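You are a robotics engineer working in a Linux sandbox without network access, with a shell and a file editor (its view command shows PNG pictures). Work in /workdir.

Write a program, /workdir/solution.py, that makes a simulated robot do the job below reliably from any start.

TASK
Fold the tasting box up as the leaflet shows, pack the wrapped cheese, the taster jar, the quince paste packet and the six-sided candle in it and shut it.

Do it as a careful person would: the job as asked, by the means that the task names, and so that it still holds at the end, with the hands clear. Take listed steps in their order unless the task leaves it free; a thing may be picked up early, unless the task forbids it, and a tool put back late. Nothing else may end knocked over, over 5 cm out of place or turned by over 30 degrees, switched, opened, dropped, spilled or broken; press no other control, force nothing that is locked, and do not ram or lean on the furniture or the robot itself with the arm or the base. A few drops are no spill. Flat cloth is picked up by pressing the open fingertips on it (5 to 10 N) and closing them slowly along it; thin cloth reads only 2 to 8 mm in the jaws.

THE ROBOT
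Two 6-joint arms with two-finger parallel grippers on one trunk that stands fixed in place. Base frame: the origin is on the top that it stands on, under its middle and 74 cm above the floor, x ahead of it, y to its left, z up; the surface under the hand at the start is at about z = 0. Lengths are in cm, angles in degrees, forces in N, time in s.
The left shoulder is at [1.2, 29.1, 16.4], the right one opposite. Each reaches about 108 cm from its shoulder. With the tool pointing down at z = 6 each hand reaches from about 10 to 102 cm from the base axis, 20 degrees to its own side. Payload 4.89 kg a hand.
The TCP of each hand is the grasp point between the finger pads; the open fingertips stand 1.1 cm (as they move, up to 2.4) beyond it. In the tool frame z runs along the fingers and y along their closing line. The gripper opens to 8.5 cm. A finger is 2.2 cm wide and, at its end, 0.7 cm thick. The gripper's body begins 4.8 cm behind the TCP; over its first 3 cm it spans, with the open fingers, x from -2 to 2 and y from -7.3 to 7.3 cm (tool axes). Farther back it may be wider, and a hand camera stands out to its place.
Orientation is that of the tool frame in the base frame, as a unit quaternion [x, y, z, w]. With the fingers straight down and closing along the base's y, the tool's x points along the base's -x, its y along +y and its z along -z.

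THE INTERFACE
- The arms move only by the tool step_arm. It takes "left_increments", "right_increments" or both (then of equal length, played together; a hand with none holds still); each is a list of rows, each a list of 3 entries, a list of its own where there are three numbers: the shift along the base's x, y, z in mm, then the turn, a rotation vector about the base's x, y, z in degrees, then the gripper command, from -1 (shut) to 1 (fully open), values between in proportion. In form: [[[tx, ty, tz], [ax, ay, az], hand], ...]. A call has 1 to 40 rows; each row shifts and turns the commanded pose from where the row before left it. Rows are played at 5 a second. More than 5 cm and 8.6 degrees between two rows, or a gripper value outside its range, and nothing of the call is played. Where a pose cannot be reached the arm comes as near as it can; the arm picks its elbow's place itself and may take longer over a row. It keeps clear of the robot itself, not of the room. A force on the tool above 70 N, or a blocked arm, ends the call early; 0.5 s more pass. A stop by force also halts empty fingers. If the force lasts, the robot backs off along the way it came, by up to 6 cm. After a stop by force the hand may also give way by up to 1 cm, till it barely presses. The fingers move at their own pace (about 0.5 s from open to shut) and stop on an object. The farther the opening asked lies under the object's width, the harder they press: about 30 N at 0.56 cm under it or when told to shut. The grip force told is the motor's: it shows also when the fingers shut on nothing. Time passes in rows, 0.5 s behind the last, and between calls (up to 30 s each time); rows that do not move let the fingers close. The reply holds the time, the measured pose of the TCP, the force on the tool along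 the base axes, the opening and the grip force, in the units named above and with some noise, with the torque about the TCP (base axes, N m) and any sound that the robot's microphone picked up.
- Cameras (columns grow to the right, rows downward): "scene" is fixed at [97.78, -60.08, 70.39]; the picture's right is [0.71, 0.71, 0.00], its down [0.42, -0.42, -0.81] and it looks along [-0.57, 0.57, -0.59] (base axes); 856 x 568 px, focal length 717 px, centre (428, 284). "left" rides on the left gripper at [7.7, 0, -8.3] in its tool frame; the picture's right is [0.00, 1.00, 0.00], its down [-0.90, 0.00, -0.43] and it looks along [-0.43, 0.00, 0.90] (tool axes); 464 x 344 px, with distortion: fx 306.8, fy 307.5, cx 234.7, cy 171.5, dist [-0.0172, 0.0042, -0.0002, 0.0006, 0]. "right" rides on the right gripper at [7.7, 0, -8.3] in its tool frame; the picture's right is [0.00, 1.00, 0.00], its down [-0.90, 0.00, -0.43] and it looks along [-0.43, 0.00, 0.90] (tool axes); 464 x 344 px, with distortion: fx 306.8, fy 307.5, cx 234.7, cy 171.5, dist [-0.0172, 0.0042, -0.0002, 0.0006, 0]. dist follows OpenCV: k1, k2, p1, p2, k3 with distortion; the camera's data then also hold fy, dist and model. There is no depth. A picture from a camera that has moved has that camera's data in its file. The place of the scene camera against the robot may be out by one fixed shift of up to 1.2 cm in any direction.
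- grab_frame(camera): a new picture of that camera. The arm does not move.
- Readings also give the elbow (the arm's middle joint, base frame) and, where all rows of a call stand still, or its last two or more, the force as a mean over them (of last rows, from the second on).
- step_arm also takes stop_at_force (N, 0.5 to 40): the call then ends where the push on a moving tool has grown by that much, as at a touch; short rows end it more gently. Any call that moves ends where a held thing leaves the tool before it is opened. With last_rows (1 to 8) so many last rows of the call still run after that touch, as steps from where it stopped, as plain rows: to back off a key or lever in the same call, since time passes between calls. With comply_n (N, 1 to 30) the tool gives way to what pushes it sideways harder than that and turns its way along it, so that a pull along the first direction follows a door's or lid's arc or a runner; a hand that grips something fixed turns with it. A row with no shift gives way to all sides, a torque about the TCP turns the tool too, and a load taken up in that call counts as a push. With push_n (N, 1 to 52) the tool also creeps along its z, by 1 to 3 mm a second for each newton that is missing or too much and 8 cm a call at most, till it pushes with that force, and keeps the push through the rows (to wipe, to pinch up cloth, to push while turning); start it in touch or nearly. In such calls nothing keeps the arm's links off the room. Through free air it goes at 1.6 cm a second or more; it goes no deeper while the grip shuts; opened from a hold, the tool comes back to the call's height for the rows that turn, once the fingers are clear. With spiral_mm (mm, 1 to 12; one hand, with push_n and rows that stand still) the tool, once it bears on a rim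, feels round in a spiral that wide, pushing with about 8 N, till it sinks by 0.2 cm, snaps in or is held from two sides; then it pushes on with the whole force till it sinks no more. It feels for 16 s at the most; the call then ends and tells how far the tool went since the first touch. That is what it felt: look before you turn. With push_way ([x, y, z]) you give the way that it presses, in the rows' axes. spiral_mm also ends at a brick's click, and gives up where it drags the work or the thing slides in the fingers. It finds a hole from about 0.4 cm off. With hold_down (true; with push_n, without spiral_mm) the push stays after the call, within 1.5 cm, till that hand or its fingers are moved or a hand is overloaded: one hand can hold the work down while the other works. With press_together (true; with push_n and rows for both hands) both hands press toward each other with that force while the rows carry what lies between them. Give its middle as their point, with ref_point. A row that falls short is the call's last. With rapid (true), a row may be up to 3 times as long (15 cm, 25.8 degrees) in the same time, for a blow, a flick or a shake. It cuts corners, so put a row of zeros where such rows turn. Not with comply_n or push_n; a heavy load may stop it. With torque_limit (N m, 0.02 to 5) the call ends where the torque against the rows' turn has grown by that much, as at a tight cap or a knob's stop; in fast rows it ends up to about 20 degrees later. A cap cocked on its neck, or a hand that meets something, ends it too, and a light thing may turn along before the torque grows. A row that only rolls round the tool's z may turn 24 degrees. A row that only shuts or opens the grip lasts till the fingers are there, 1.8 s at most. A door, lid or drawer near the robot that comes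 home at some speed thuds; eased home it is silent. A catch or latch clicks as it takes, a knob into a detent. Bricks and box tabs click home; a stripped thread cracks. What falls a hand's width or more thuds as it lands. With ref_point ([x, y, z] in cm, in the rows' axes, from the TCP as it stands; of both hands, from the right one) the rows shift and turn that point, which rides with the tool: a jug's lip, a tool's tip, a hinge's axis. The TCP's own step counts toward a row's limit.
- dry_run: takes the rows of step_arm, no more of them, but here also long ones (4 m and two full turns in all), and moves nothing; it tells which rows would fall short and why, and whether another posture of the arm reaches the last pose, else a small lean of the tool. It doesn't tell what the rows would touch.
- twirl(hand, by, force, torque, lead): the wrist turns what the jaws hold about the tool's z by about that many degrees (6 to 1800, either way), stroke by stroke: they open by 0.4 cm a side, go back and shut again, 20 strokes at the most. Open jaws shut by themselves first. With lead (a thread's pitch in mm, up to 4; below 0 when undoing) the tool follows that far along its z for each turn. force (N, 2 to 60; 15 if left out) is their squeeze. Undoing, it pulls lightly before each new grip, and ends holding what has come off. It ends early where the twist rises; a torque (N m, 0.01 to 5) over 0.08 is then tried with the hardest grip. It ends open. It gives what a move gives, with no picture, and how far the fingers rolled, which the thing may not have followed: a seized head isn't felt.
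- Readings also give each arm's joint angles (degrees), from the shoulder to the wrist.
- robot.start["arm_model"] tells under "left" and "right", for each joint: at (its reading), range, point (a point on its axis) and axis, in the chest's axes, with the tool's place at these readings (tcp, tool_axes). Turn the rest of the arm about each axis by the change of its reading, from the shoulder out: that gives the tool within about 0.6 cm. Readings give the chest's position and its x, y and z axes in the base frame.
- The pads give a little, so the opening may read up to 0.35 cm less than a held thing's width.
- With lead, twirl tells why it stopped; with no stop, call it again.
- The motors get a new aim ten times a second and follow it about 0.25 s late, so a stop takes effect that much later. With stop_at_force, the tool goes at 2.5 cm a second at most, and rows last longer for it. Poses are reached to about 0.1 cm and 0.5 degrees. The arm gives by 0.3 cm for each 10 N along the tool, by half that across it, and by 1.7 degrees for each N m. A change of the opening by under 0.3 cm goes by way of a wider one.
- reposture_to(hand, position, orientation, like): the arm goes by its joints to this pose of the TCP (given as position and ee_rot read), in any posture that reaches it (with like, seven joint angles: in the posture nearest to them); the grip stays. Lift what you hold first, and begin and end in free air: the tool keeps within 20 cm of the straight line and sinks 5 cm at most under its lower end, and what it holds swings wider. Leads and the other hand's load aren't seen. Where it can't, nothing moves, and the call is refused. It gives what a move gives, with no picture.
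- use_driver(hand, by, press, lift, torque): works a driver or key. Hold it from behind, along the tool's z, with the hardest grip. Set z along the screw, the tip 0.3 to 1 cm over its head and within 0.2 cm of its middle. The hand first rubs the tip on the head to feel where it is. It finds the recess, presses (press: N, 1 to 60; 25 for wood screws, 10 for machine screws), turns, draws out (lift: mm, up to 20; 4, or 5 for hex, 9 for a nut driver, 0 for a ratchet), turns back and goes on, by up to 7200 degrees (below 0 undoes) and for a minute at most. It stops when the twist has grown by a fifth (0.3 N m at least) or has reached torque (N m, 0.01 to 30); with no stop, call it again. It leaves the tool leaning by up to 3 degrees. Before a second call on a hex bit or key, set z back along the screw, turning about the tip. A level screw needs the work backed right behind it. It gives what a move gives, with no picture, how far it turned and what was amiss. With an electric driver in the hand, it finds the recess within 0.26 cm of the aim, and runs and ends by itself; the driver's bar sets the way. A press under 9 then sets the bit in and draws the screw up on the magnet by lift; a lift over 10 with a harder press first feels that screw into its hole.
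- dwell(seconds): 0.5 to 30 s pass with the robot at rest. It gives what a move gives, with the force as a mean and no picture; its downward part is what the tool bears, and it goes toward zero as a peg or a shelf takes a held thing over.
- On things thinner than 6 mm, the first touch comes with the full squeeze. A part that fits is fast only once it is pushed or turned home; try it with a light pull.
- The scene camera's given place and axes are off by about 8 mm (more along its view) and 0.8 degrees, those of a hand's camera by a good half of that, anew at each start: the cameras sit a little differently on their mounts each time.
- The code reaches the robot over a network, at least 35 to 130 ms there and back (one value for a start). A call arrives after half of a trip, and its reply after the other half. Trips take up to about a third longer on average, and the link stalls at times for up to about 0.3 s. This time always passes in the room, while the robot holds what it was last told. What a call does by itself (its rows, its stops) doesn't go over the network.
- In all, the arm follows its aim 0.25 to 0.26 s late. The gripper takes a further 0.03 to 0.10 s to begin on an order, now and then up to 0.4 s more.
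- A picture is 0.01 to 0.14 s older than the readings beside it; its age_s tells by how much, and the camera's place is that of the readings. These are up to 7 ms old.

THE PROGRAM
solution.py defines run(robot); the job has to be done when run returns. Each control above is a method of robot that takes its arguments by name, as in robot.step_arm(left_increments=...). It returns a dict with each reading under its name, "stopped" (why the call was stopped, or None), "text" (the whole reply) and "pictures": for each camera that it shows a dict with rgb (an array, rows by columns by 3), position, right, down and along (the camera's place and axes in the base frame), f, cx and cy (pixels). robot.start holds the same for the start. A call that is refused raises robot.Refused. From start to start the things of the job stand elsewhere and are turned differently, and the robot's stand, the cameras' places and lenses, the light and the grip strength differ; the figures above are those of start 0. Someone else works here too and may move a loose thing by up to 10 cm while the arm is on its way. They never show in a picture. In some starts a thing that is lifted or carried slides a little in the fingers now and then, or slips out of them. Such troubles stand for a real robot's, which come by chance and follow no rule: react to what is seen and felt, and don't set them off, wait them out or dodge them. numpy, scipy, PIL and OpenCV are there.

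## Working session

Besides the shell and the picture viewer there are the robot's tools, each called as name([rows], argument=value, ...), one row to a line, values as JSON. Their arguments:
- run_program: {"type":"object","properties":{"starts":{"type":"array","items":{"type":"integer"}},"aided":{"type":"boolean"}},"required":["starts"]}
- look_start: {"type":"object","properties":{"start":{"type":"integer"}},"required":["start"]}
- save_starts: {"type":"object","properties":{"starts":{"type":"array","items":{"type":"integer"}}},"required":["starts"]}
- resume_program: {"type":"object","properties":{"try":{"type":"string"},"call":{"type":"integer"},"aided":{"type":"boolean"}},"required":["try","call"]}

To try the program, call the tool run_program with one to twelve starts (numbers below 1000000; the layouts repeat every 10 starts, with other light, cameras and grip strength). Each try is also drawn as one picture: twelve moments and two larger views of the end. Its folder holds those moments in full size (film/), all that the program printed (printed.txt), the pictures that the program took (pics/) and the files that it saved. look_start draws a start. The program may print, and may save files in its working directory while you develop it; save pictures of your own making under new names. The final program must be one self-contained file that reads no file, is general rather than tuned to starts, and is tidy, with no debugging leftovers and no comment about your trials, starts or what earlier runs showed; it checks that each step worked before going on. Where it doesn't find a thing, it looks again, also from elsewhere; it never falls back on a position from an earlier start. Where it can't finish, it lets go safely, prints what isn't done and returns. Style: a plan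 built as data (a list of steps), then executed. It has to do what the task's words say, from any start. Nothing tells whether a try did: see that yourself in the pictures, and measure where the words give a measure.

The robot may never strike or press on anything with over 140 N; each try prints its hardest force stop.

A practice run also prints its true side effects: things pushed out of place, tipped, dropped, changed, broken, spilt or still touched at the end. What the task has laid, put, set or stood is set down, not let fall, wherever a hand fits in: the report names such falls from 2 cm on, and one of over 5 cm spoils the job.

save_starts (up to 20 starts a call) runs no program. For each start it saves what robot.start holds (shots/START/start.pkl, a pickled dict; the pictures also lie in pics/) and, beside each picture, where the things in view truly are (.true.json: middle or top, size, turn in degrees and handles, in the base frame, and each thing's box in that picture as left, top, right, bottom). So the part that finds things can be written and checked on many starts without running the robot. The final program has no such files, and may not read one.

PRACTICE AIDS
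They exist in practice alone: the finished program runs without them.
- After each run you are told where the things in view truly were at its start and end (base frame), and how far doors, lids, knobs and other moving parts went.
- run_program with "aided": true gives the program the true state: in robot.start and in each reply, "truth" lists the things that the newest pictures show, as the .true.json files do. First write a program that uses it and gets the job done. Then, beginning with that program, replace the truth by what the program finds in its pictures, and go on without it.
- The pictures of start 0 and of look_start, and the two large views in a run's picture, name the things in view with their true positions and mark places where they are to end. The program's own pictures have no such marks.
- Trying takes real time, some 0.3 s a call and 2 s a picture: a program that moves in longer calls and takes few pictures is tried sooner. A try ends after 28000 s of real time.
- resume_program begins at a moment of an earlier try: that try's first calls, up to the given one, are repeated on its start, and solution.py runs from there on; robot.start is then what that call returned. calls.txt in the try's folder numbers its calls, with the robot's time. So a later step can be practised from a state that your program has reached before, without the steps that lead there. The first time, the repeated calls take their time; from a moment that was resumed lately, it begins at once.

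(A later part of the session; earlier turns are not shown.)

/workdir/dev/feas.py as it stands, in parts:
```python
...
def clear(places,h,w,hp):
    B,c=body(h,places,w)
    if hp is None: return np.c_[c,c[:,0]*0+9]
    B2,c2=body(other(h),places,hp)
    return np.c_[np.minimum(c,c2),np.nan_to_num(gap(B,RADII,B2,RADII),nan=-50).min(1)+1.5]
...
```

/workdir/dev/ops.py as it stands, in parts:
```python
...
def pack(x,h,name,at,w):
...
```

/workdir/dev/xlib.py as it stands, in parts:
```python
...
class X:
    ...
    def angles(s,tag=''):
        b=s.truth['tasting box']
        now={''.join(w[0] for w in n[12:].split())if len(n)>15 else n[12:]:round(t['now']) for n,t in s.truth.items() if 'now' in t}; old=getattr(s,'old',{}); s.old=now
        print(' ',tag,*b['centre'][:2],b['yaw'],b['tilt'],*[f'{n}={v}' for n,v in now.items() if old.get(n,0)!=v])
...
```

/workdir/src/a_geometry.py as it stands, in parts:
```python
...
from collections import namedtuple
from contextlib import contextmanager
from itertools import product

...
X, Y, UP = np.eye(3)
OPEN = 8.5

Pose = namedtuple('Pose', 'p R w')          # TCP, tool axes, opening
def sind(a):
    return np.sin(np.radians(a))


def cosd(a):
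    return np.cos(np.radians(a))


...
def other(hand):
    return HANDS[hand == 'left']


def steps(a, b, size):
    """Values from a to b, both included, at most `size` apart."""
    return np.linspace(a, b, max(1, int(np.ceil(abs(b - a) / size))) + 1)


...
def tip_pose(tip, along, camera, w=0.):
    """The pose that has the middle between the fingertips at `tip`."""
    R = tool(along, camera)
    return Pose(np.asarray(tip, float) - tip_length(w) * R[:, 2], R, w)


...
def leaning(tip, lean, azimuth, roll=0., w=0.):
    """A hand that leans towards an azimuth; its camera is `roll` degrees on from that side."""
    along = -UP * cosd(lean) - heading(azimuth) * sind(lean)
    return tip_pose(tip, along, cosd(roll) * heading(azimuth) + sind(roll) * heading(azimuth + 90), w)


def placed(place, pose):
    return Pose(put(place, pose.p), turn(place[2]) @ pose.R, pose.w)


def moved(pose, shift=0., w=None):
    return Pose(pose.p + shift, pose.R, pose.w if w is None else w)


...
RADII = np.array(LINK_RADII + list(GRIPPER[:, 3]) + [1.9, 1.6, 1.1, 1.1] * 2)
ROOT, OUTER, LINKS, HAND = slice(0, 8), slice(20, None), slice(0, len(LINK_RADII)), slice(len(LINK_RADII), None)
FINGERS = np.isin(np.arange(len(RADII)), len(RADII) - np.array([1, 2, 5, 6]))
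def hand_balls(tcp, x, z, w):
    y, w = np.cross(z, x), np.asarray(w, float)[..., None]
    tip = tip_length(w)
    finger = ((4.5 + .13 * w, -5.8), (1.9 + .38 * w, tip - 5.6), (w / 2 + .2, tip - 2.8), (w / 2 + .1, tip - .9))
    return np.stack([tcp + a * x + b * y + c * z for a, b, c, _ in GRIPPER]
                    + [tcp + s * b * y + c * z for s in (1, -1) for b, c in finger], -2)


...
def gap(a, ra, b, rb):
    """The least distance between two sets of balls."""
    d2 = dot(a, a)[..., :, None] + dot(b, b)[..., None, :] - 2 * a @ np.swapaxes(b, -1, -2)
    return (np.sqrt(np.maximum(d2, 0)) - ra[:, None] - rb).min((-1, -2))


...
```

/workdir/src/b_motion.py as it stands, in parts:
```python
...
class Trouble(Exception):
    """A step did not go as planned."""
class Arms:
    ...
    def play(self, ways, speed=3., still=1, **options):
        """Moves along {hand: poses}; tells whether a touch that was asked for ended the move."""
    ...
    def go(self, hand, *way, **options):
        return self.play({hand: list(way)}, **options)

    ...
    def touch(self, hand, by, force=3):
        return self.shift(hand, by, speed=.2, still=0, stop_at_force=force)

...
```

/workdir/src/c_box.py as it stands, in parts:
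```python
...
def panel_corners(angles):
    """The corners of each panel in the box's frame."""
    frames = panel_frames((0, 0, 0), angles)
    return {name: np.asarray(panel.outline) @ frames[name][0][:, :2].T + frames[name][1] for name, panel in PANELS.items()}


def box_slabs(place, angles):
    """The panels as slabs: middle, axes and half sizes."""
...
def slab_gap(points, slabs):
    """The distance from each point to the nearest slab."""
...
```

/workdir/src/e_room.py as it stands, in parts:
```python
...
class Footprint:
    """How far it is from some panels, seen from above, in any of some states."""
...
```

View /workdir/v/a.png

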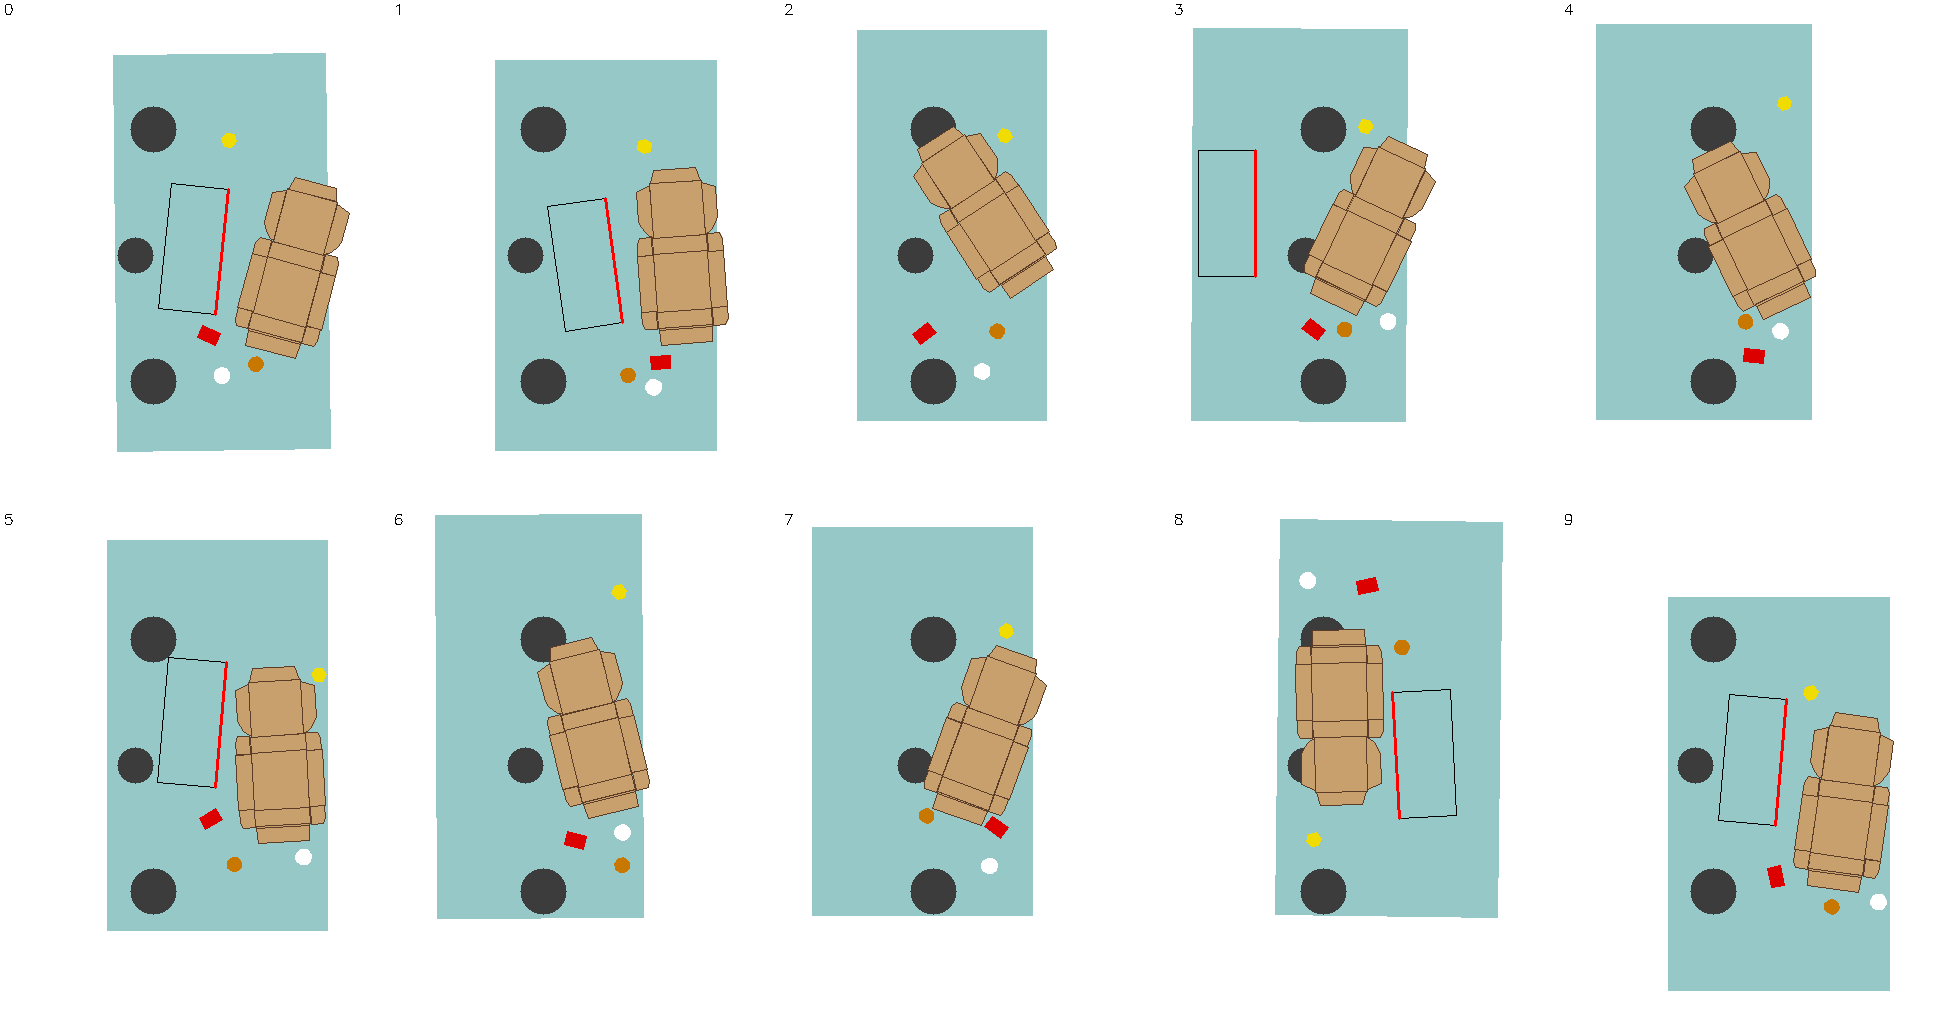

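```bash
cd /workdir; cat dev/d1.py; cat runs/037_start1/printed.txt | cut -c1-220 | head -40; grep -h "pre " runs/029_start5/printed.txt | head -12 | cut -c1-200; grep -h "over\|rest\|mid\|lifted" runs/029_start5/printed.txt | head -30 | cut -c1-200
```

```text
def box(A):
    b=[o for o in A.last['truth'] if o['name']=='tasting box'][0]; return np.array([*b['centre'][:2],b['yaw']])
def run(robot):
    A=Arms(robot); h='right'
    A.go('left',moved(A.aim['left'],15*UP)); A.go('left',moved(A.aim['left'],15*Y))
    sg=1
    for name,along,w,f,sp in (('closed10',-UP,0,10,.5),('closed3',-UP,0,3,.5),('closed30',-UP,0,30,.5),('open10',-UP,8.5,10,.5),('open10slow',-UP,8.5,10,.15),('open10fast',-UP,8.5,10,2),('leanx',-UP+.4*X,0,10,.5),('leanxopen',-UP+.4*X,8.5,10,.5),('leany',-UP+.4*Y,0,10,.5)):
        pl=box(A); p=lambda z,d=0: tip_pose(put(pl,[0,6,z])-d*Y,along,-X,w)
        A.go(h,p(6),p(1.5),still=2); A.touch(h,-2*UP); 
        A.shift(h,0,still=4,push_n=f,push_way=[0,0,-1]); a=A.pose(h).p
        A.shift(h,-3*sg*Y,speed=sp,push_n=f,push_way=[0,0,-1]); F=A.force(h); b=A.pose(h).p
        A.shift(h,4*UP,still=2); A.settle(h); print(name,np.round(b-a,2),'box',np.round(box(A)-pl,2),F); sg=-sg
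closed10 [ 0.08 -2.81  0.  ] box [ 0.1 -2.1  0. ] [-1.2  2.1  9.2]
closed3 [-0.02  2.93  0.02] box [0.2 1.3 0. ] [ 0.8 -1.4  2.2]
closed30 [ 0.22 -2.55 -0.02] box [ 0.2 -2.1  0. ] [-1.8 10.3 27.9]
open10 [ 0.02  2.93 -0.03] box [0.1 1.7 0. ] [-0.3 -2.7 10.6]
open10slow [ 0.03 -2.76 -0.03] box [ 0.1 -1.8  0. ] [-1.5  2.8 11.1]
open10fast [ 0.09  2.92 -0.02] box [0.  1.7 0. ] [ 0.1 -4.1  9.7]
leanx [ 0.08 -2.77 -0.03] box [ 0.3 -2.1  0. ] [ 0.3  4.9 12.4]
leanxopen [ 0.09  2.86 -0.04] box [0.  1.9 0. ] [ 0.5 -4.4  9.1]
leany [ 0.04 -2.87 -0.02] box [ 0.1 -2.3  0. ] [-0.2  4.4  9.2]
pre z0=0.03 r=4.00 [4.25 0.02] F [9.77 6.3 ] w 8.54   47.3 -4.4 2.0 0
pre z0=0.03 r=3.81 [4.24 0.02] F [12.71  6.  ] w 8.54   47.3 -4.4 2.0 0
pre z0=0.03 r=3.72 [4.23 0.02] F [14.51  4.1 ] w 8.54   47.3 -4.4 2.0 0
pre z0=0.02 r=4.00 [4.61 0.22] F [17.44  0.5 ] w 8.59   47.4 -4.4 2.0 0 rlw=3
pre z0=0.02 r=3.90 [ 4.48 -0.  ] F [18.91  1.7 ] w 8.55   47.4 -4.4 2.0 0
ear rest [1.43 8.96] F [-0.16  0.2 ] w 6.59   47.5 -4.4 1.0 0 wt=91 rs=89 rbe=85
ear rest [1.49 9.08] F [0.1 0.3] w 6.53   47.3 -4.4 2.0 0 wt=90 iw=89 ls=89 lbe=85
mid [4.09 0.99] F [12.95 -2.2 ] w 8.54   47.3 -4.4 2.0 0 llw=13
lifted [3.83 1.55] F [14.82 -0.6 ] w 8.54   47.3 -4.4 2.0 0 llw=21
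over 166 162.6 [-3.29  1.31] F [1.67 4.9 ] w 8.56   47.3 -4.4 2.0 0 llw=160
over 169 167.1 [-3.27  1.02] F [0.49 4.  ] w 8.56   47.3 -4.4 2.0 0 llw=164
rest [5.01 8.02] F [0.4 0.7] w 8.52   47.3 -4.4 2.0 0 llw=90
mid [4.35 1.4 ] F [14.31 -0.1 ] w 8.59   47.4 -4.4 2.0 0 rlw=19
lifted [4.09 2.04] F [12.61  0.4 ] w 8.59   47.4 -4.4 2.0 0 rlw=27
over 166 162.9 [-3.22  1.26] F [1.04 3.9 ] w 8.53   47.4 -4.4 2.0 0 rlw=163
over 169 166.4 [-3.26  1.06] F [-0.2  3.3] w 8.53   47.4 -4.4 2.0 0 rlw=167
rest [4.96 7.87] F [-0.12 -0.2 ] w 8.52   47.4 -4.4 2.0 0 rlw=92
mid [4.23 1.28] F [14.98  0.7 ] w 8.55   47.4 -4.4 2.0 0 lf=17
lifted [3.94 1.97] F [15.41  2.8 ] w 8.55   47.4 -4.4 2.0 0 lf=26
over 105 101.8 [-0.56  3.4 ] F [3.06 1.3 ] w 8.51   47.4 -4.4 2.0 0 lf=101
over 108 105.1 [-0.75  3.38] F [3.3 1.1] w 8.51   47.4 -4.4 2.0 0 lf=103
rest [5.01 8.01] F [ 0.99 -0.1 ] w 8.51   47.4 -4.4 2.0 0 lf=56
```

```bash
cd /workdir; cut -c1-230 runs/028_start5/printed.txt | head -30; echo; cut -c1-230 runs/034_start5/printed.txt | head -60; echo; cut -c1-230 runs/030_start5/printed.txt | head -50
```

```text
   47.3 -4.4 2.0 0 wt=58 iw=120 fw=90 lfe=90 rfe=90 rs=88 ls=88 rbe=-35 lbe=-36
 t=175.3 l: [ 54.54 -11.74   8.44] e[-0.02 -0.02 -0.04] F[ 0.3 -0.5 -0.1] w0.0 r: [ 47.61 -13.65   4.66] e[-0.02  0.03 -0.08] F[0.1 0.  5.8] w1.01
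 t=177.1 l: [ 54.64 -11.75   7.78] e[0. 0. 0.] F[-0.2  0.1  1.4] w0.0 r: [ 47.61 -13.63   4.65] e[-0.02  0.05 -0.09] F[0.1 0.4 0. ] w1.01
   47.3 -4.4 2.0 0 iw=119
press 10 t=178.9 l: [ 54.65 -11.76   7.72] e[ 0.01 -0.01 -0.06] F[-1.7  0.8 11.1] w0.0 r: [ 47.61 -13.65   4.65] e[-0.02  0.03 -0.09] F[ 0.2  0.3 -0.5] w0.99
   47.3 -4.4 2.0 0 wt=59
press 18 t=180.7 l: [ 54.65 -11.77   7.61] e[ 0.01 -0.02 -0.17] F[-2.1  1.6 16.4] w0.0 r: [ 47.61 -13.67   4.65] e[-0.02  0.01 -0.09] F[-0.4 -0.5 -0.1] w0.99
   47.3 -4.4 2.0 0 wt=67 iw=112
TEXT ['heard: click, click']
STOPPED stopped in row 3 (right hand): the held thing left the tool; the commanded pose is now the measured one
press 28 t=181.9 l: [ 54.63 -11.71   7.5 ] e[0. 0. 0.] F[-0.2  0.8  3. ] w0.0 r: [ 47.61 -13.68   4.64] e[-0.02  0.   -0.1 ] F[-0.5 -0.3 -0.5] w0.99
   47.3 -4.3 2.0 0 wt=82 iw=98 rs=89 ls=89
press 40 t=183.7 l: [ 54.64 -11.66   7.27] e[ 0.01  0.05 -0.23] F[-6.   2.7 38.5] w0.0 r: [ 47.62 -13.7    4.64] e[-0.01 -0.02 -0.1 ] F[ 1.2 -0.7 -1.2] w0.99
   47.4 -4.3 2.0 1 wt=92 iw=88 bw=-1
   47.4 -4.4 2.0 0 wt=93 rs=90 ls=90 bw=0
open [1.72 2.2 ] F [-0.6 -0.6] w 4.02   47.4 -4.4 2.0 0 wt=92
away [ 1.76 13.95] F [ 0.21 -0.1 ] w 4.02   47.4 -4.4 2.0 0

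   47.5 -3.2 3.0 0 fw=90 wt=90 iw=89 lid=61 lf=49 llw=90 rlw=90 ls=89 rs=89 bw=90
   47.5 -3.2 3.0 0 lid=35 bw=58 lbe=87 rbe=87
   47.5 -3.2 3.0 0 lid=36 bw=60
   47.5 -3.2 3.0 0 lid=42 bw=90 lbe=90 rbe=90
 t=456.8 l: [47.2   3.51  6.95] e[ 0.06 -0.1  -0.07] F[-0.1  0.5  0. ] w8.51 r: [ 48.44 -23.93   4.43] e[-0.01  0.01  0.06] F[-0.7 -0.2 -0.2] w0.01
   47.5 -3.3 3.0 0 lid=68
   47.5 -3.3 3.0 0
flap -9.8 t=460.2 l: [47.19  3.52  6.94] e[ 0.05 -0.09 -0.08] F[-0.5 -0.4 -0.4] w8.51 r: [ 48.1  -15.03  11.86] e[-0.01 -0.1  -0.01] F[-0.4 -0.2  0.1] w0.01
   47.5 -3.3 3.0 0 lf=61
flap -8.3 t=461.4 l: [47.18  3.57  6.94] e[ 0.04 -0.04 -0.08] F[0.6 3.1 0.2] w8.51 r: [ 48.06 -13.54  10.93] e[ 0.02 -0.1   0.06] F[ 2.1 -2.4  1.4] w0.01
   47.4 -3.3 3.0 0 lid=71 lf=92 bw=88
flap -7.4 t=462.6 l: [47.19  3.61  6.94] e[ 0.05  0.   -0.08] F[-0.1  5.4 -0.6] w8.51 r: [ 48.07 -12.65  10.74] e[ 0.08 -0.11  0.07] F[-0.4 -4.3  1.2] w0.01
   47.5 -3.3 3.0 0 lid=72 lf=112 bw=87 lbe=89 rbe=89
tuck 72 t=464.3 l: [47.21  3.44  6.84] e[0.06 0.03 0.01] F[-0.2  3.3  1.4] w8.51 r: [ 48.09 -12.84   9.75] e[ 0.09 -0.1   0.08] F[-1.2 -3.8  0.8] w0.01
   47.5 -3.3 3.0 0 lid=75
tuck 76 t=465.9 l: [47.22  3.21  6.63] e[ 0.06 -0.01  0.01] F[0.  2.6 1.9] w8.56 r: [ 48.08 -13.17   8.7 ] e[ 0.06 -0.13  0.03] F[ 1.2 -2.2 -1. ] w0.01
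   47.5 -3.3 3.0 0 lid=78 lf=111 bw=88 lbe=90 rbe=90
tuck 79 t=467.3 l: [47.23  3.03  6.54] e[ 0.06 -0.07  0.09] F[-0.3  3.   4.1] w8.56 r: [ 48.06 -13.49   8.16] e[ 0.03 -0.15 -0.01] F[ 1.4 -3.  -0.5] w0.01
   47.5 -3.3 3.0 0 lid=79 lf=107 bw=89
tuck 81 t=468.5 l: [47.2   2.99  6.5 ] e[ 0.03 -0.02  0.16] F[0.6 3.1 5.5] w8.6 r: [ 48.09 -13.7    7.89] e[ 0.05 -0.16 -0.08] F[ 0.2 -3.2 -1.8] w0.01
   47.5 -3.3 3.0 0 lid=81 lf=102 bw=88
   47.5 -3.3 3.0 0 lid=82 lf=94 bw=89
shut 85 t=471.1 l: [47.21  2.77  6.05] e[ 0.03 -0.08 -0.04] F[-0.5  0.5  1.7] w8.5 r: [ 48.49 -21.49  10.98] e[0.03 0.03 0.01] F[-0.1  0.   0.2] w0.01
   47.5 -3.3 3.0 0 lid=85 bw=90
shut 88 t=472.4 l: [47.2   2.71  5.91] e[ 0.01 -0.03  0.  ] F[-0.7  1.   0.8] w8.5 r: [ 48.49 -21.48  10.98] e[0.03 0.04 0.01] F[-0.5  0.7  0.5] w0.01
   47.5 -3.3 3.0 0 lid=88 bw=89
shut 91 t=473.6 l: [47.18  2.6   5.69] e[-0.01 -0.04 -0.02] F[ 0.8 -0.7  0.1] w8.5 r: [ 48.49 -21.49  10.99] e[0.03 0.03 0.02] F[0.  0.  0.3] w0.01
   47.4 -3.3 3.0 0 lid=92
shut 93 t=474.8 l: [47.32  2.55  5.59] e[ 0.12 -0.03  0.02] F[1.  0.7 3.1] w8.5 r: [ 48.49 -21.48  10.99] e[0.03 0.04 0.02] F[ 0.2 -0.2  0.2] w0.01
   47.5 -3.3 3.0 0 lid=93 ls=90 rs=90
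   47.5 -3.3 3.0 0 lf=87
   47.5 -3.3 3.0 0

six-sided candle t=335.0 l: [61.31 30.16  3.03] e[0.01 0.06 0.33] F[-2.3 -0.3  7. ] w4.2
set t=342.8 l: [50.99 -0.48  3.31] e[0. 0. 0.] F[-0.1 -0.2  0.7] w4.2
wrapped cheese t=354.9 r: [ 56.22 -30.7    2.57] e[0.02 0.   0.02] F[-1.3  0.5  2.8] w5.15
set t=360.7 r: [51.23 -8.2   2.88] e[0. 0. 0.] F[ 0.1 -0.3  0.7] w5.15
taster jar t=371.0 r: [ 33.13 -33.16   2.75] e[0.03 0.04 0.13] F[-0.4  0.5  3.1] w4.76
set t=378.5 r: [43.42 -0.86  3.02] e[0. 0. 0.] F[-0.3  0.1 -0.1] w4.76
quince paste packet t=387.9 r: [ 26.99 -20.87   3.01] e[-0.11  0.03  0.33] F[-1.5 -1.4  6.3] w4.42
set t=393.3 r: [43.71 -8.2   3.32] e[0. 0. 0.] F[ 0.8 -0.7  0.5] w4.42
held t=405.2 r: [ 47.76 -15.94   2.55] e[ 0.06  0.   -2.72] F[ 0.1 -0.3  0. ] w0.0
   47.3 -3.9 2.0 0 lf=55 llw=90 rlw=92 lbe=85 rbe=85 ls=89 rs=89 iw=89 wt=90 fw=90 lfe=90
pinch t=411.4 l: [55.08 23.42  3.9 ] e[0.03 0.01 0.05] F[ 0.  -1.5  0.8] w0.29 r: [ 47.8  -15.94   1.89] e[ 0.1   0.   -3.38] F[-1.1 -0.8 13.7] w0.0
up 30 t=413.4 l: [55.39 19.48 12.1 ] e[0.19 0.18 0.09] F[ 0.5  6.3 -1.3] w0.3 r: [ 47.8  -15.95   1.89] e[ 0.1  -0.01 -3.38] F[-0.9 -1.9 13.9] w0.0
   47.4 -4.0 2.0 1 rlw=90
up 60 t=415.4 l: [55.51 11.74 17.14] e[0.05 0.07 0.08] F[ 1.8  5.2 -1.4] w0.29 r: [ 47.8  -15.95   1.89] e[ 0.1  -0.01 -3.38] F[-1.5 -0.1 13.3] w0.0
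   47.3 -4.0 2.0 0 lid=-10 rbe=88
up 90 t=417.4 l: [55.89  2.62 17.85] e[0.11 0.09 0.2 ] F[3.  5.8 1.6] w0.31 r: [ 47.8  -15.95   1.89] e[ 0.1  -0.01 -3.38] F[-1.3  0.  14. ] w0.0
   47.4 -4.0 1.0 0 lid=-3 rbe=90
lid 30 t=419.5 l: [56.05 -2.66 15.05] e[0.08 0.11 0.4 ] F[3.8 6.2 5.9] w0.31 r: [ 47.8  -15.96   1.89] e[ 0.1  -0.02 -3.38] F[-0.2 -0.8 14.6] w0.0
   47.4 -4.0 1.0 0 lid=26 lf=50 rbe=91
back t=422.1 l: [55.44 11.27 17.07] e[-0.03 -0.05  0.03] F[ 0.5 -1.5  0.2] w0.27 r: [ 47.8  -15.95   1.89] e[ 0.1  -0.01 -3.38] F[-1.  -2.1 14. ] w0.0
   47.4 -3.2 3.0 0 lid=19 lf=48 rlw=91 rbe=87
   47.4 -3.2 3.0 0 lid=7 lf=49 rlw=90 lbe=86 rbe=86
```

```bash
cd /workdir; cat > src/f_steps.py <<'EOF'


# ---------------------------------------------------------------- the steps, in the box's frame

class Crease:
    """Hand poses at a crease: u runs outward from it, z up and s along it."""

    def __init__(self, at, out, along=(0, 0)):
        self.at, self.out, self.along = (np.array([*v, 0.]) for v in (at, out, along))

    def pose(self, u, z, s, lean, inner, camera, w):
        across = self.out * cosd(lean) - UP * sind(lean)
        return tip_pose(self.at + u * self.out + z * UP + s * self.along + inner * across,
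                        -UP * cosd(lean) - self.out * sind(lean), camera, w)

    def edgewise(self, u, z, lean, camera):
        """Shut fingers with the tip of their narrow inner side at u, z."""
        return self.pose(u, z, 0, lean, FINGER / 2, camera * self.out, 0.)

    def astride(self, u, z, w, lean=0., s=0.):
        """Fingers that open across the crease, with the tip of the inner pad at u, z, s."""
        return self.pose(u, z, s, lean, w / 2, self.along, w)


def shape(poses):
    return np.array([hand_balls(pose.p, pose.R[:, 0], pose.R[:, 2], pose.w) for pose in poses])


def helpers(tips, way, states, leans=(12, 30), apart=1.5):
    """The poses of a second hand on one of some points that leave room for the first hand and for the card."""
    poses = [leaning(tip, *how) for lean in leans for tip in tips
             for how in product([lean], range(0, 360, 45), range(0, 360, 90))]
    B, radii = shape(poses), RADII[HAND]
    slabs = [slab for angles in states for slab in box_slabs(NOWHERE, angles)]
    fits = ((gap(B[:, None], radii, shape(way), radii).min(1) > apart)
            & ((np.minimum(slab_gap(B, slabs), B[..., 2]) - radii)[:, ~FINGERS[HAND]].min(1) > .3))
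    return [[pose] for pose, fit in zip(poses, fits) if fit]


class Step:
    """A piece of work on the box, as a rule by one hand while the other holds the box down."""
    leaves = {}             # the angles that it leaves panels at
    passes = ()             # other angles on the way there
    accepts = {}            # the ranges that those must then lie in
    rests = [(x, y, 0) for x in (-5, 5) for y in (-6, 9)]       # points that must lie on the table

    def prepare(self, before):
        self.before, self.after = before, {**before, **self.leaves}
        self.states = [before, *({**before, **angles} for angles in self.passes), self.after]
        corners = [panel_corners(angles) for angles in self.states]
        self.sweep = Footprint(self.states, [name for name in PANELS if np.ptp([c[name] for c in corners], axis=0).max() > 1])
        self.footprint = Footprint(self.states)
        self.tall = [slab for angles in self.states for slab in box_slabs(NOWHERE, angles) if slab[0][2] > 6]
        self.options = list(self.variants())

    def do(self, job, choice):
        job.take_up(self, choice)
        self.start(job, choice)
        self.work(job, choice.hand, choice.how, choice)
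        job.room.angles = dict(self.after)
        job.let_go(choice.hand, other(choice.hand))

    def start(self, job, choice):
        job.hold_down(other(choice.hand), choice.helps[0][0])
        job.locate(self.accepts)

    def done(self, room):
        return all(low <= room.angles.get(name, 0) <= high for name, (low, high) in self.accepts.items())


class Fold(Step):
    """Lifts a panel by its edge and folds it far over, so that it springs back to where it belongs."""

    def __init__(self, panel, at, length, top, rest, holds):
        self.name, self.panel = f'fold up the {panel}', panel
        self.crease, self.length, self.top, self.holds = Crease(at, PANELS[panel].out), length, top, holds
        self.leaves, self.passes, self.accepts = {panel: rest}, [{panel: top - 4}], {panel: (rest - 12, rest + 20)}
        if PANELS[panel].parent == 'lid':
            self.rests = [(x, y, 0) for x in (-5, 5) for y in (3, 29)]
        else:
            self.leaves.update({name: -35 for name in PANELS if PANELS[name].parent == panel})

    def behind(self, r, angle, camera):
        """The fingertips on the panel's outer face, r from the crease."""
        lean = np.interp(angle, [30, 60, 100, 150], [0, 12, 12, 0])
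        off = np.interp(angle, [0, 70], [0, CARD / 2])
        return self.crease.edgewise(r * cosd(angle) + off * sind(angle), r * sind(angle) + off * (1 - cosd(angle)), lean, camera)

    def variants(self):
        for camera in (1, -1):
            way = [self.crease.edgewise(self.length + 1.2, z, 0, camera) for z in (8, 0)]
            way += [self.behind(self.length - 1.1, angle, camera) for angle in (60, self.top)]
            yield Variant(camera, [Part(way, helpers(self.holds, way, self.states, (12, 27, 42)))])

    def work(self, job, hand, camera, choice):
        L, inner = self.length, self.length - 1.1

        def beside(z):
            return self.crease.edgewise(L + .7, z, 0, camera)

        job.go(hand, beside(8), beside(.7))
        floor = job.feel_table(hand, beside(0))
        r = L - .4
        if job.room.angles.get(self.panel, 0) < 20:
            r = L - job.bear_on(hand, self.crease.edgewise(L, floor, 0, camera), -self.crease.out, 14.5)
            job.go(hand, *(self.behind(r, angle, camera) for angle in steps(3, 27, 3)))
            job.go(hand, beside(r * sind(27)), beside(.5), beside(floor))
            r += .1
        job.go(hand, self.crease.edgewise(r, floor, 0, camera), speed=.5, still=2)
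        job.go(hand, *(self.behind(np.interp(angle, [30, 70], [r, inner]), angle, camera)
                       for angle in [*steps(3, 30, 3), *steps(34, self.top, 5)]), still=3)
        aim = self.top
        for _ in range(3):
            tip = job.tip(hand) - self.crease.at
            short = self.top - 2 - np.degrees(np.arctan2(tip[2] - CARD / 2, tip @ self.crease.out - FINGER / 2))
            if short < 1.5 or self.top < 150:
                break
            aim += short
            job.go(hand, self.behind(inner, aim, camera), still=3)
        job.go(hand, *(self.behind(inner, angle, camera) for angle in steps(self.top, 50, 10)),
               self.crease.edgewise(L, 8, 0, camera))


class TuckEar(Step):
    """Sweeps an ear far into the box with one finger while the other backs the side wall."""

    def __init__(self, side, end):
        self.panel = f'{SIDE_NAME[side]} {END_NAME[end]} ear'
        self.name, self.side, self.end = f'tuck in the {self.panel}', side, end
        self.leaves, self.passes, self.accepts = {self.panel: 85}, [{self.panel: 20}], {self.panel: (60, 120)}

    def way(self, camera):
        crease = Crease((self.side * SIDE_X, self.end * EAR_Y), (self.side, 0), (0, self.end * camera))
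        spots = []
        for angle in steps(-70, 90, 10):
            off = 1.1 * abs(sind(angle)) + .5 * cosd(angle) + CARD / 2
            spots.append((-2.8 * sind(angle) + off * cosd(angle) + .45, 2.8 * cosd(angle) + off * sind(angle)))
        spots += [(-2.2, 0), (-2.8, -1), (-2.8, -2.4), (-2.8, -3.7)]
        way = [crease.astride(u, 2.3, 3., s=s * camera) for u, s in spots]
        return [moved(way[0], 6 * UP)] + way

    def variants(self):
        for camera in (1, -1):
            way = self.way(camera)[:2] + self.way(camera)[6::5]
            yield Variant(camera, [Part(way, helpers([(-3 * self.side, -3 * self.end, CARD)], way, self.states))])

    def work(self, job, hand, camera, choice):
        way = self.way(camera)
        job.go(hand, *way[:2])
        job.go(hand, *way[2:], speed=.8, still=2)
        job.go(hand, *way[-2:-6:-1], moved(way[-5], 6 * UP))


class Raise(Step):
    """Takes a chain of panels by its side edge and turns it about its first crease."""

    def __init__(self, panel, r, edge, load, turns, rest, hold):
        self.name, self.panel, self.r, self.edge, self.load = f'raise the {panel}', panel, r, edge, load
        self.turns, self.hold = turns, hold
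        self.leaves, self.passes = {panel: rest}, [{panel: 45}, {panel: max(turns)}]
        self.accepts = {panel: (rest - 16, 60)}

    def at(self, angle, side, camera, out=0., up=0.):
        panel = PANELS[self.panel]
        tip = [side * (self.edge + FINGER / 2 + out), panel.at[1] + panel.out[1] * self.r * cosd(angle), self.r * sind(angle) + up]
        return tip_pose(tip, -UP, camera * X)

    def variants(self):
        for how in product((RIGHT, LEFT), (1, -1)):
            way = [self.at(0, *how, 1, 8)] + [self.at(angle, *how, 1) for angle in (0, 45, max(self.turns))]
            yield Variant(how, [Part(way, helpers([self.hold], way, self.states))])

    def work(self, job, hand, how, choice):
        job.go(hand, self.at(0, *how, .7, 8), self.at(0, *how, .7, .7))
        floor = job.feel_table(hand, self.at(0, *how, .7))
        depth = job.bear_on(hand, self.at(0, *how, 0, floor), -how[0] * X, self.load)
        for first, last in zip([2, *self.turns], self.turns):
            job.go(hand, *(self.at(angle, *how, -depth) for angle in steps(first, last, 30 / self.r)), still=3)
            if last > 45 and job.force(hand)[0] * how[0] < 1:
                raise Trouble(f'the {self.panel} slipped off the fingers')
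        job.go(hand, self.at(last, *how, 1.5), self.at(last, *how, 1.5, 5))


class RollFront(Step):
    """Rolls the inner wall over the ears and down; the other hand then presses its tabs home."""
    name = 'roll the inner wall over and click its tabs home'
    leaves = {'front wall': 90, 'wall top': 90, 'inner wall': 90, 'right side': 89, 'left side': 89,
              'right front ear': 90, 'left front ear': 90}
    accepts = {'front wall': (80, 100)}

    @staticmethod
    def way(camera):
        crease = Crease((0, FRONT_Y), (0, -1), (camera, 0))
        way = [crease.astride(12.5, 9, 4, 25), crease.astride(11.5, 5, 4, 25)]
        way += [crease.astride(8.7 * cosd(angle) + .7 * sind(angle), 8.7 * sind(angle), 4, 25) for angle in steps(35, 90, 5)]
        for angle in steps(5, 180, 5):
            u = np.interp(angle, [0, 90, 180], [0, -.2, -.62]) - 3.4 * sind(angle) + CARD / 2 * cosd(angle)
            z = 5.45 + 3.4 * cosd(angle) + CARD / 2 * sind(angle)
            lean = np.interp(angle, [90, 135, 170], [25, 10, 0])
            outer = .17 + np.interp(angle, [75, 105], [.7, 0])
            way.append(crease.astride(u, z, 4 if angle < 60 else max(1, (outer - u) / cosd(lean)), lean))
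        return way

    def variants(self):
        for camera in (1, -1):
            way = self.way(camera)
            key, tops = [way[i] for i in (0, 1, 13, 31, -1)], [(7.3 * side, -9.35, 5.8) for side in (RIGHT, LEFT)]
            yield Variant(camera, [Part(key, helpers([(0, 3, CARD)], key, self.states)),
                                   Part(way[-1:], helpers(tops, way[-1:], [self.after], (25, 45), 0))])

    def work(self, job, hand, camera, choice):
        way, second, top = self.way(camera), other(hand), choice.helps[1][0]
        job.go(hand, *way[:14])
        job.go(hand, *way[14:], still=3)
        job.room.angles = dict(self.after)
        job.let_go(second)
        job.bring({second: placed(job.room.place, moved(top, 3 * UP))}, stay=hand)
        job.go(second, moved(top, 1.3 * UP))
        job.arms.heard.clear()
        job.arms.touch(second, -2 * UP, 5)
        for force in (10, 18, 28, 40):
            job.arms.press(second, -UP, force)
        clicks = job.arms.heard.count('click')
        job.arms.back_off(second, 4 * UP)
        job.go(hand, moved(way[-1], w=4), still=2)
        job.go(hand, moved(way[-1], 7 * UP, 4))
        if clicks < 2:
            print(f'heard {clicks} of two tabs click')


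class Pack(Step):
    """Sets a thing down in a quarter of the tray, with the fingers across that quarter's diagonal."""

    def __init__(self, thing, side, end):
        self.name, self.thing = f'pack the {thing}', thing
        self.slots = [np.array([3.7 * side, 3.7 * end, -45 * side * end + spin]) for spin in (0, 180)]

    def variants(self):
        for slot in self.slots:
            grip = placed(slot, grasp(self.thing))
            yield Variant(slot, [Part([moved(grip, 10 * UP), grip], None)])

    def do(self, job, choice):
        job.pack(self)

    def done(self, room):
        return self.thing in room.packed


def lid_point(wall, lid, a, n=0., x=0.):
    """The point a along the lid from its hinge and n off its outer face."""
    both = wall + lid
    return np.array([x, BACK_Y + WALL * cosd(wall) + a * cosd(both) + n * sind(both),
                     CARD / 2 + WALL * sind(wall) + a * sind(both) - n * cosd(both)])


class LiftLid(Step):
    """Pinches a wing and lifts the lid by it till the back wall stands."""
    name = 'lift the lid'
    leaves, passes, accepts = {'back wall': 44}, [{'back wall': 88}], {'back wall': (28, 70)}

    @staticmethod
    def at(angle, side, camera, w=0., back=0.):
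        pose = leaning(lid_point(angle, 0, 11, -1.8, side * WING_X), 40 - .9 * angle, 90, camera)
        return moved(pose, -back * pose.R[:, 2], w)

    def variants(self):
        for how in product((RIGHT, LEFT), (0, 180)):
            way = [self.at(5, *how, 3, 8)] + [self.at(angle, *how) for angle in (0, 45, 88)] + [self.at(45, *how, 3, 6)]
            yield Variant(how, [Part(way, None)])

    def start(self, job, choice):
        pass

    def work(self, job, hand, how, choice):
        first = max(0, job.room.angles['back wall'] + job.room.angles.get('lid', 0) * .7)
        job.go(hand, self.at(first, *how, 3, 8), self.at(first, *how, 3))
        job.pinch(hand, 'the wing')
        job.go(hand, *(self.at(angle, *how) for angle in [*steps(first, 88, 5), *steps(83, 45, 5)]))
        job.go(hand, self.at(45, *how, 3), still=2)
        job.go(hand, self.at(45, *how, 3, 6))


class BendLid(Step):
    """Pushes the lid forward from behind to break in its hinge; the other hand keeps the box from sliding."""
    name = 'bend the lid forward'
    leaves, accepts = {'back wall': 46, 'lid': 27}, {'lid': (12, 60)}
    passes = [{'back wall': 90}, {'back wall': 90, 'lid': 55}]
    PATH = np.array([(22, 0, 3), (35, 5, 1), (60, 7, 1), (89, 10, .9), (89, 55, .9)])        # back wall, lid, off the lid

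    def at(self, t, azimuth, roll):
        wall, lid, off = (np.interp(t, range(5), column) for column in self.PATH.T)
        return leaning(lid_point(wall, lid, 16.5, off), np.interp(wall + lid, [40, 100, 140], [50, 35, 20]), azimuth, roll)

    def variants(self):
        for how in product((90, 55, 125), range(0, 360, 90)):
            way = [moved(self.at(0, *how), 4 * Y + 4 * UP)] + [self.at(t, *how) for t in (0, 2, 3, 4)]
            yield Variant(how, [Part(way, helpers([(0, -11.3, 2.5)], way, self.states[2:3], (20, 35)))])

    def start(self, job, choice):
        job.go(other(choice.hand), moved(choice.helps[0][0], 8 * UP - Y), moved(choice.helps[0][0], -Y), choice.helps[0][0])

    def work(self, job, hand, how, choice):
        job.go(hand, choice.ways[0][0], *(self.at(t, *how) for t in steps(0, 4, .1)), still=2)
        job.go(hand, *(self.at(t, *how) for t in steps(4, 1.5, .2)), moved(self.at(1.5, *how), 4 * Y + 2 * UP))
        job.go(other(hand), moved(choice.helps[0][0], -2 * Y), moved(choice.helps[0][0], 6 * UP - 2 * Y))


class Shut(Step):
    """One open hand brings back wall and lid home as a corner; the other tucks the flap in behind the front wall."""
    name = 'shut the box'
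    leaves = {'back wall': 90, 'lid': 91, 'flap': 88, 'right back ear': 90, 'left back ear': 90}
    passes, accepts = [{'back wall': 90, 'lid': 45}], {'back wall': (82, 98), 'lid': (84, 99)}
    MEET = [(-11.5, 12.5), (-9.8, 10.5), (-8.3, 9.5), (-7.4, 9.3)]                      # the tucking fingertips' y, z
    TUCK = [(72, -7.6, 8.3), (76, -7.9, 7.3), (79, -8.2, 6.8), (81, -8.4, 6.6)]         # the lid's angle and y, z

    @staticmethod
    def corner(lid, camera, swing, back=-.1):
        """One fingertip on the upright back wall and the other on the lid."""
        leans = np.arange(0, 80, .1)
        lean = leans[np.abs((OPEN * sind(leans) - 1.8) * sind(lid) - (OPEN * cosd(leans) - .25) * cosd(lid)).argmin()]
        along = -UP * cosd(lean) - Y * sind(lean)
        tip = np.array([0, 9.9 + back - OPEN / 2 * cosd(lean), 3.8 + OPEN / 2 * sind(lean)])
        return tip_pose(tip - FINGER / 2 * sind(abs(swing)) * along, along * cosd(swing) + X * sind(swing),
                        camera * (X * cosd(swing) - along * sind(swing)), OPEN)

    def variants(self):
        spots = [(-16, 13), (-16, 13), self.MEET[-1], self.TUCK[-1][1:]]
        tucks = [[leaning((0, y, z), 55, *how) for y, z in spots] for how in product((270, 240, 300), (90, 270, 0))]
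        for swing, camera in product((0, -30, 30), (1, -1)):
            way = [self.corner(40, camera, swing, 13)] + [self.corner(lid, camera, swing) for lid in (40, 68, 81)]
            yield Variant((camera, swing), [Part(way, tucks)])

    def start(self, job, choice):
        job.go(other(choice.hand), choice.helps[0][0])

    def work(self, job, hand, how, choice):
        second, waiting = other(hand), choice.helps[0][0]

        def tuck(y, z):
            return placed(job.room.place, moved(waiting, (y + 16) * Y + (z - 13) * UP))

        job.go(hand, self.corner(40, *how, 13))
        job.go(hand, *(self.corner(lid, *how) for lid in (40, 50, 60, 68)), speed=1, still=2)
        job.arms.go(second, *(tuck(y, z) for y, z in self.MEET), speed=.7, still=2)
        for lid, y, z in self.TUCK:
            job.arms.play({hand: [placed(job.room.place, self.corner(lid, *how))], second: [tuck(y, z)]}, speed=.4, still=2)
        job.arms.go(second, tuck(-16, 10))
        for lid in (85, 88, 91, 93):
            job.go(hand, self.corner(lid, *how), speed=.4, still=3)
            if job.force(hand)[2] > 8 and lid < 91:
                job.go(hand, self.corner(60, *how), self.corner(40, *how), self.corner(40, *how, 13), speed=1.5)
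                raise Trouble('the flap or a wing did not go in')
        job.go(hand, moved(self.corner(93, *how), 2 * Y + 6 * UP), speed=1)


PLAN = [
    *(Fold(f'{SIDE_NAME[side]} side', (side * SIDE_X, 0), 5.36, 164, 85, [(-4 * side, y, CARD) for y in (-3, 3)])
      for side in (RIGHT, LEFT)),
    TuckEar(RIGHT, FRONT), TuckEar(LEFT, FRONT),
    Raise('front wall', r=9.5, edge=8.69, load=8, turns=[85], rest=45, hold=(0, 3, CARD)),
    RollFront(),
    TuckEar(RIGHT, BACK), TuckEar(LEFT, BACK),
    Raise('back wall', r=19, edge=13.25, load=6, turns=[88, 1], rest=6, hold=(0, -1, CARD)),
    *(Fold(f'{SIDE_NAME[side]} wing', (side * WING_X, 25), 4.55, 167, 90, [(-3 * side, y, CARD) for y in (21, 27)])
      for side in (RIGHT, LEFT)),
    Fold('flap', (0, FLAP_Y), 4.44, 107, 56, [(0, 21, CARD)]),
    Pack('cheese', RIGHT, FRONT), Pack('jar', RIGHT, BACK), Pack('quince paste', LEFT, BACK), Pack('candle', LEFT, FRONT),
    LiftLid(), BendLid(), Shut(),
]
EOF
python3 - <<'EOF'
import re
p='/workdir/src/a_geometry.py'; s=open(p).read()
s=s.replace("OPEN = 8.5\n","OPEN, FINGER = 8.5, 2.2                      # the widest opening and a finger's width\nNOWHERE = (0, 0, 0)                          # the place at which a thing's own frame is the base frame\n")
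s=s.replace("from contextlib import contextmanager\n","")
open(p,'w').write(s)
EOF
```

```text
(no output)
```

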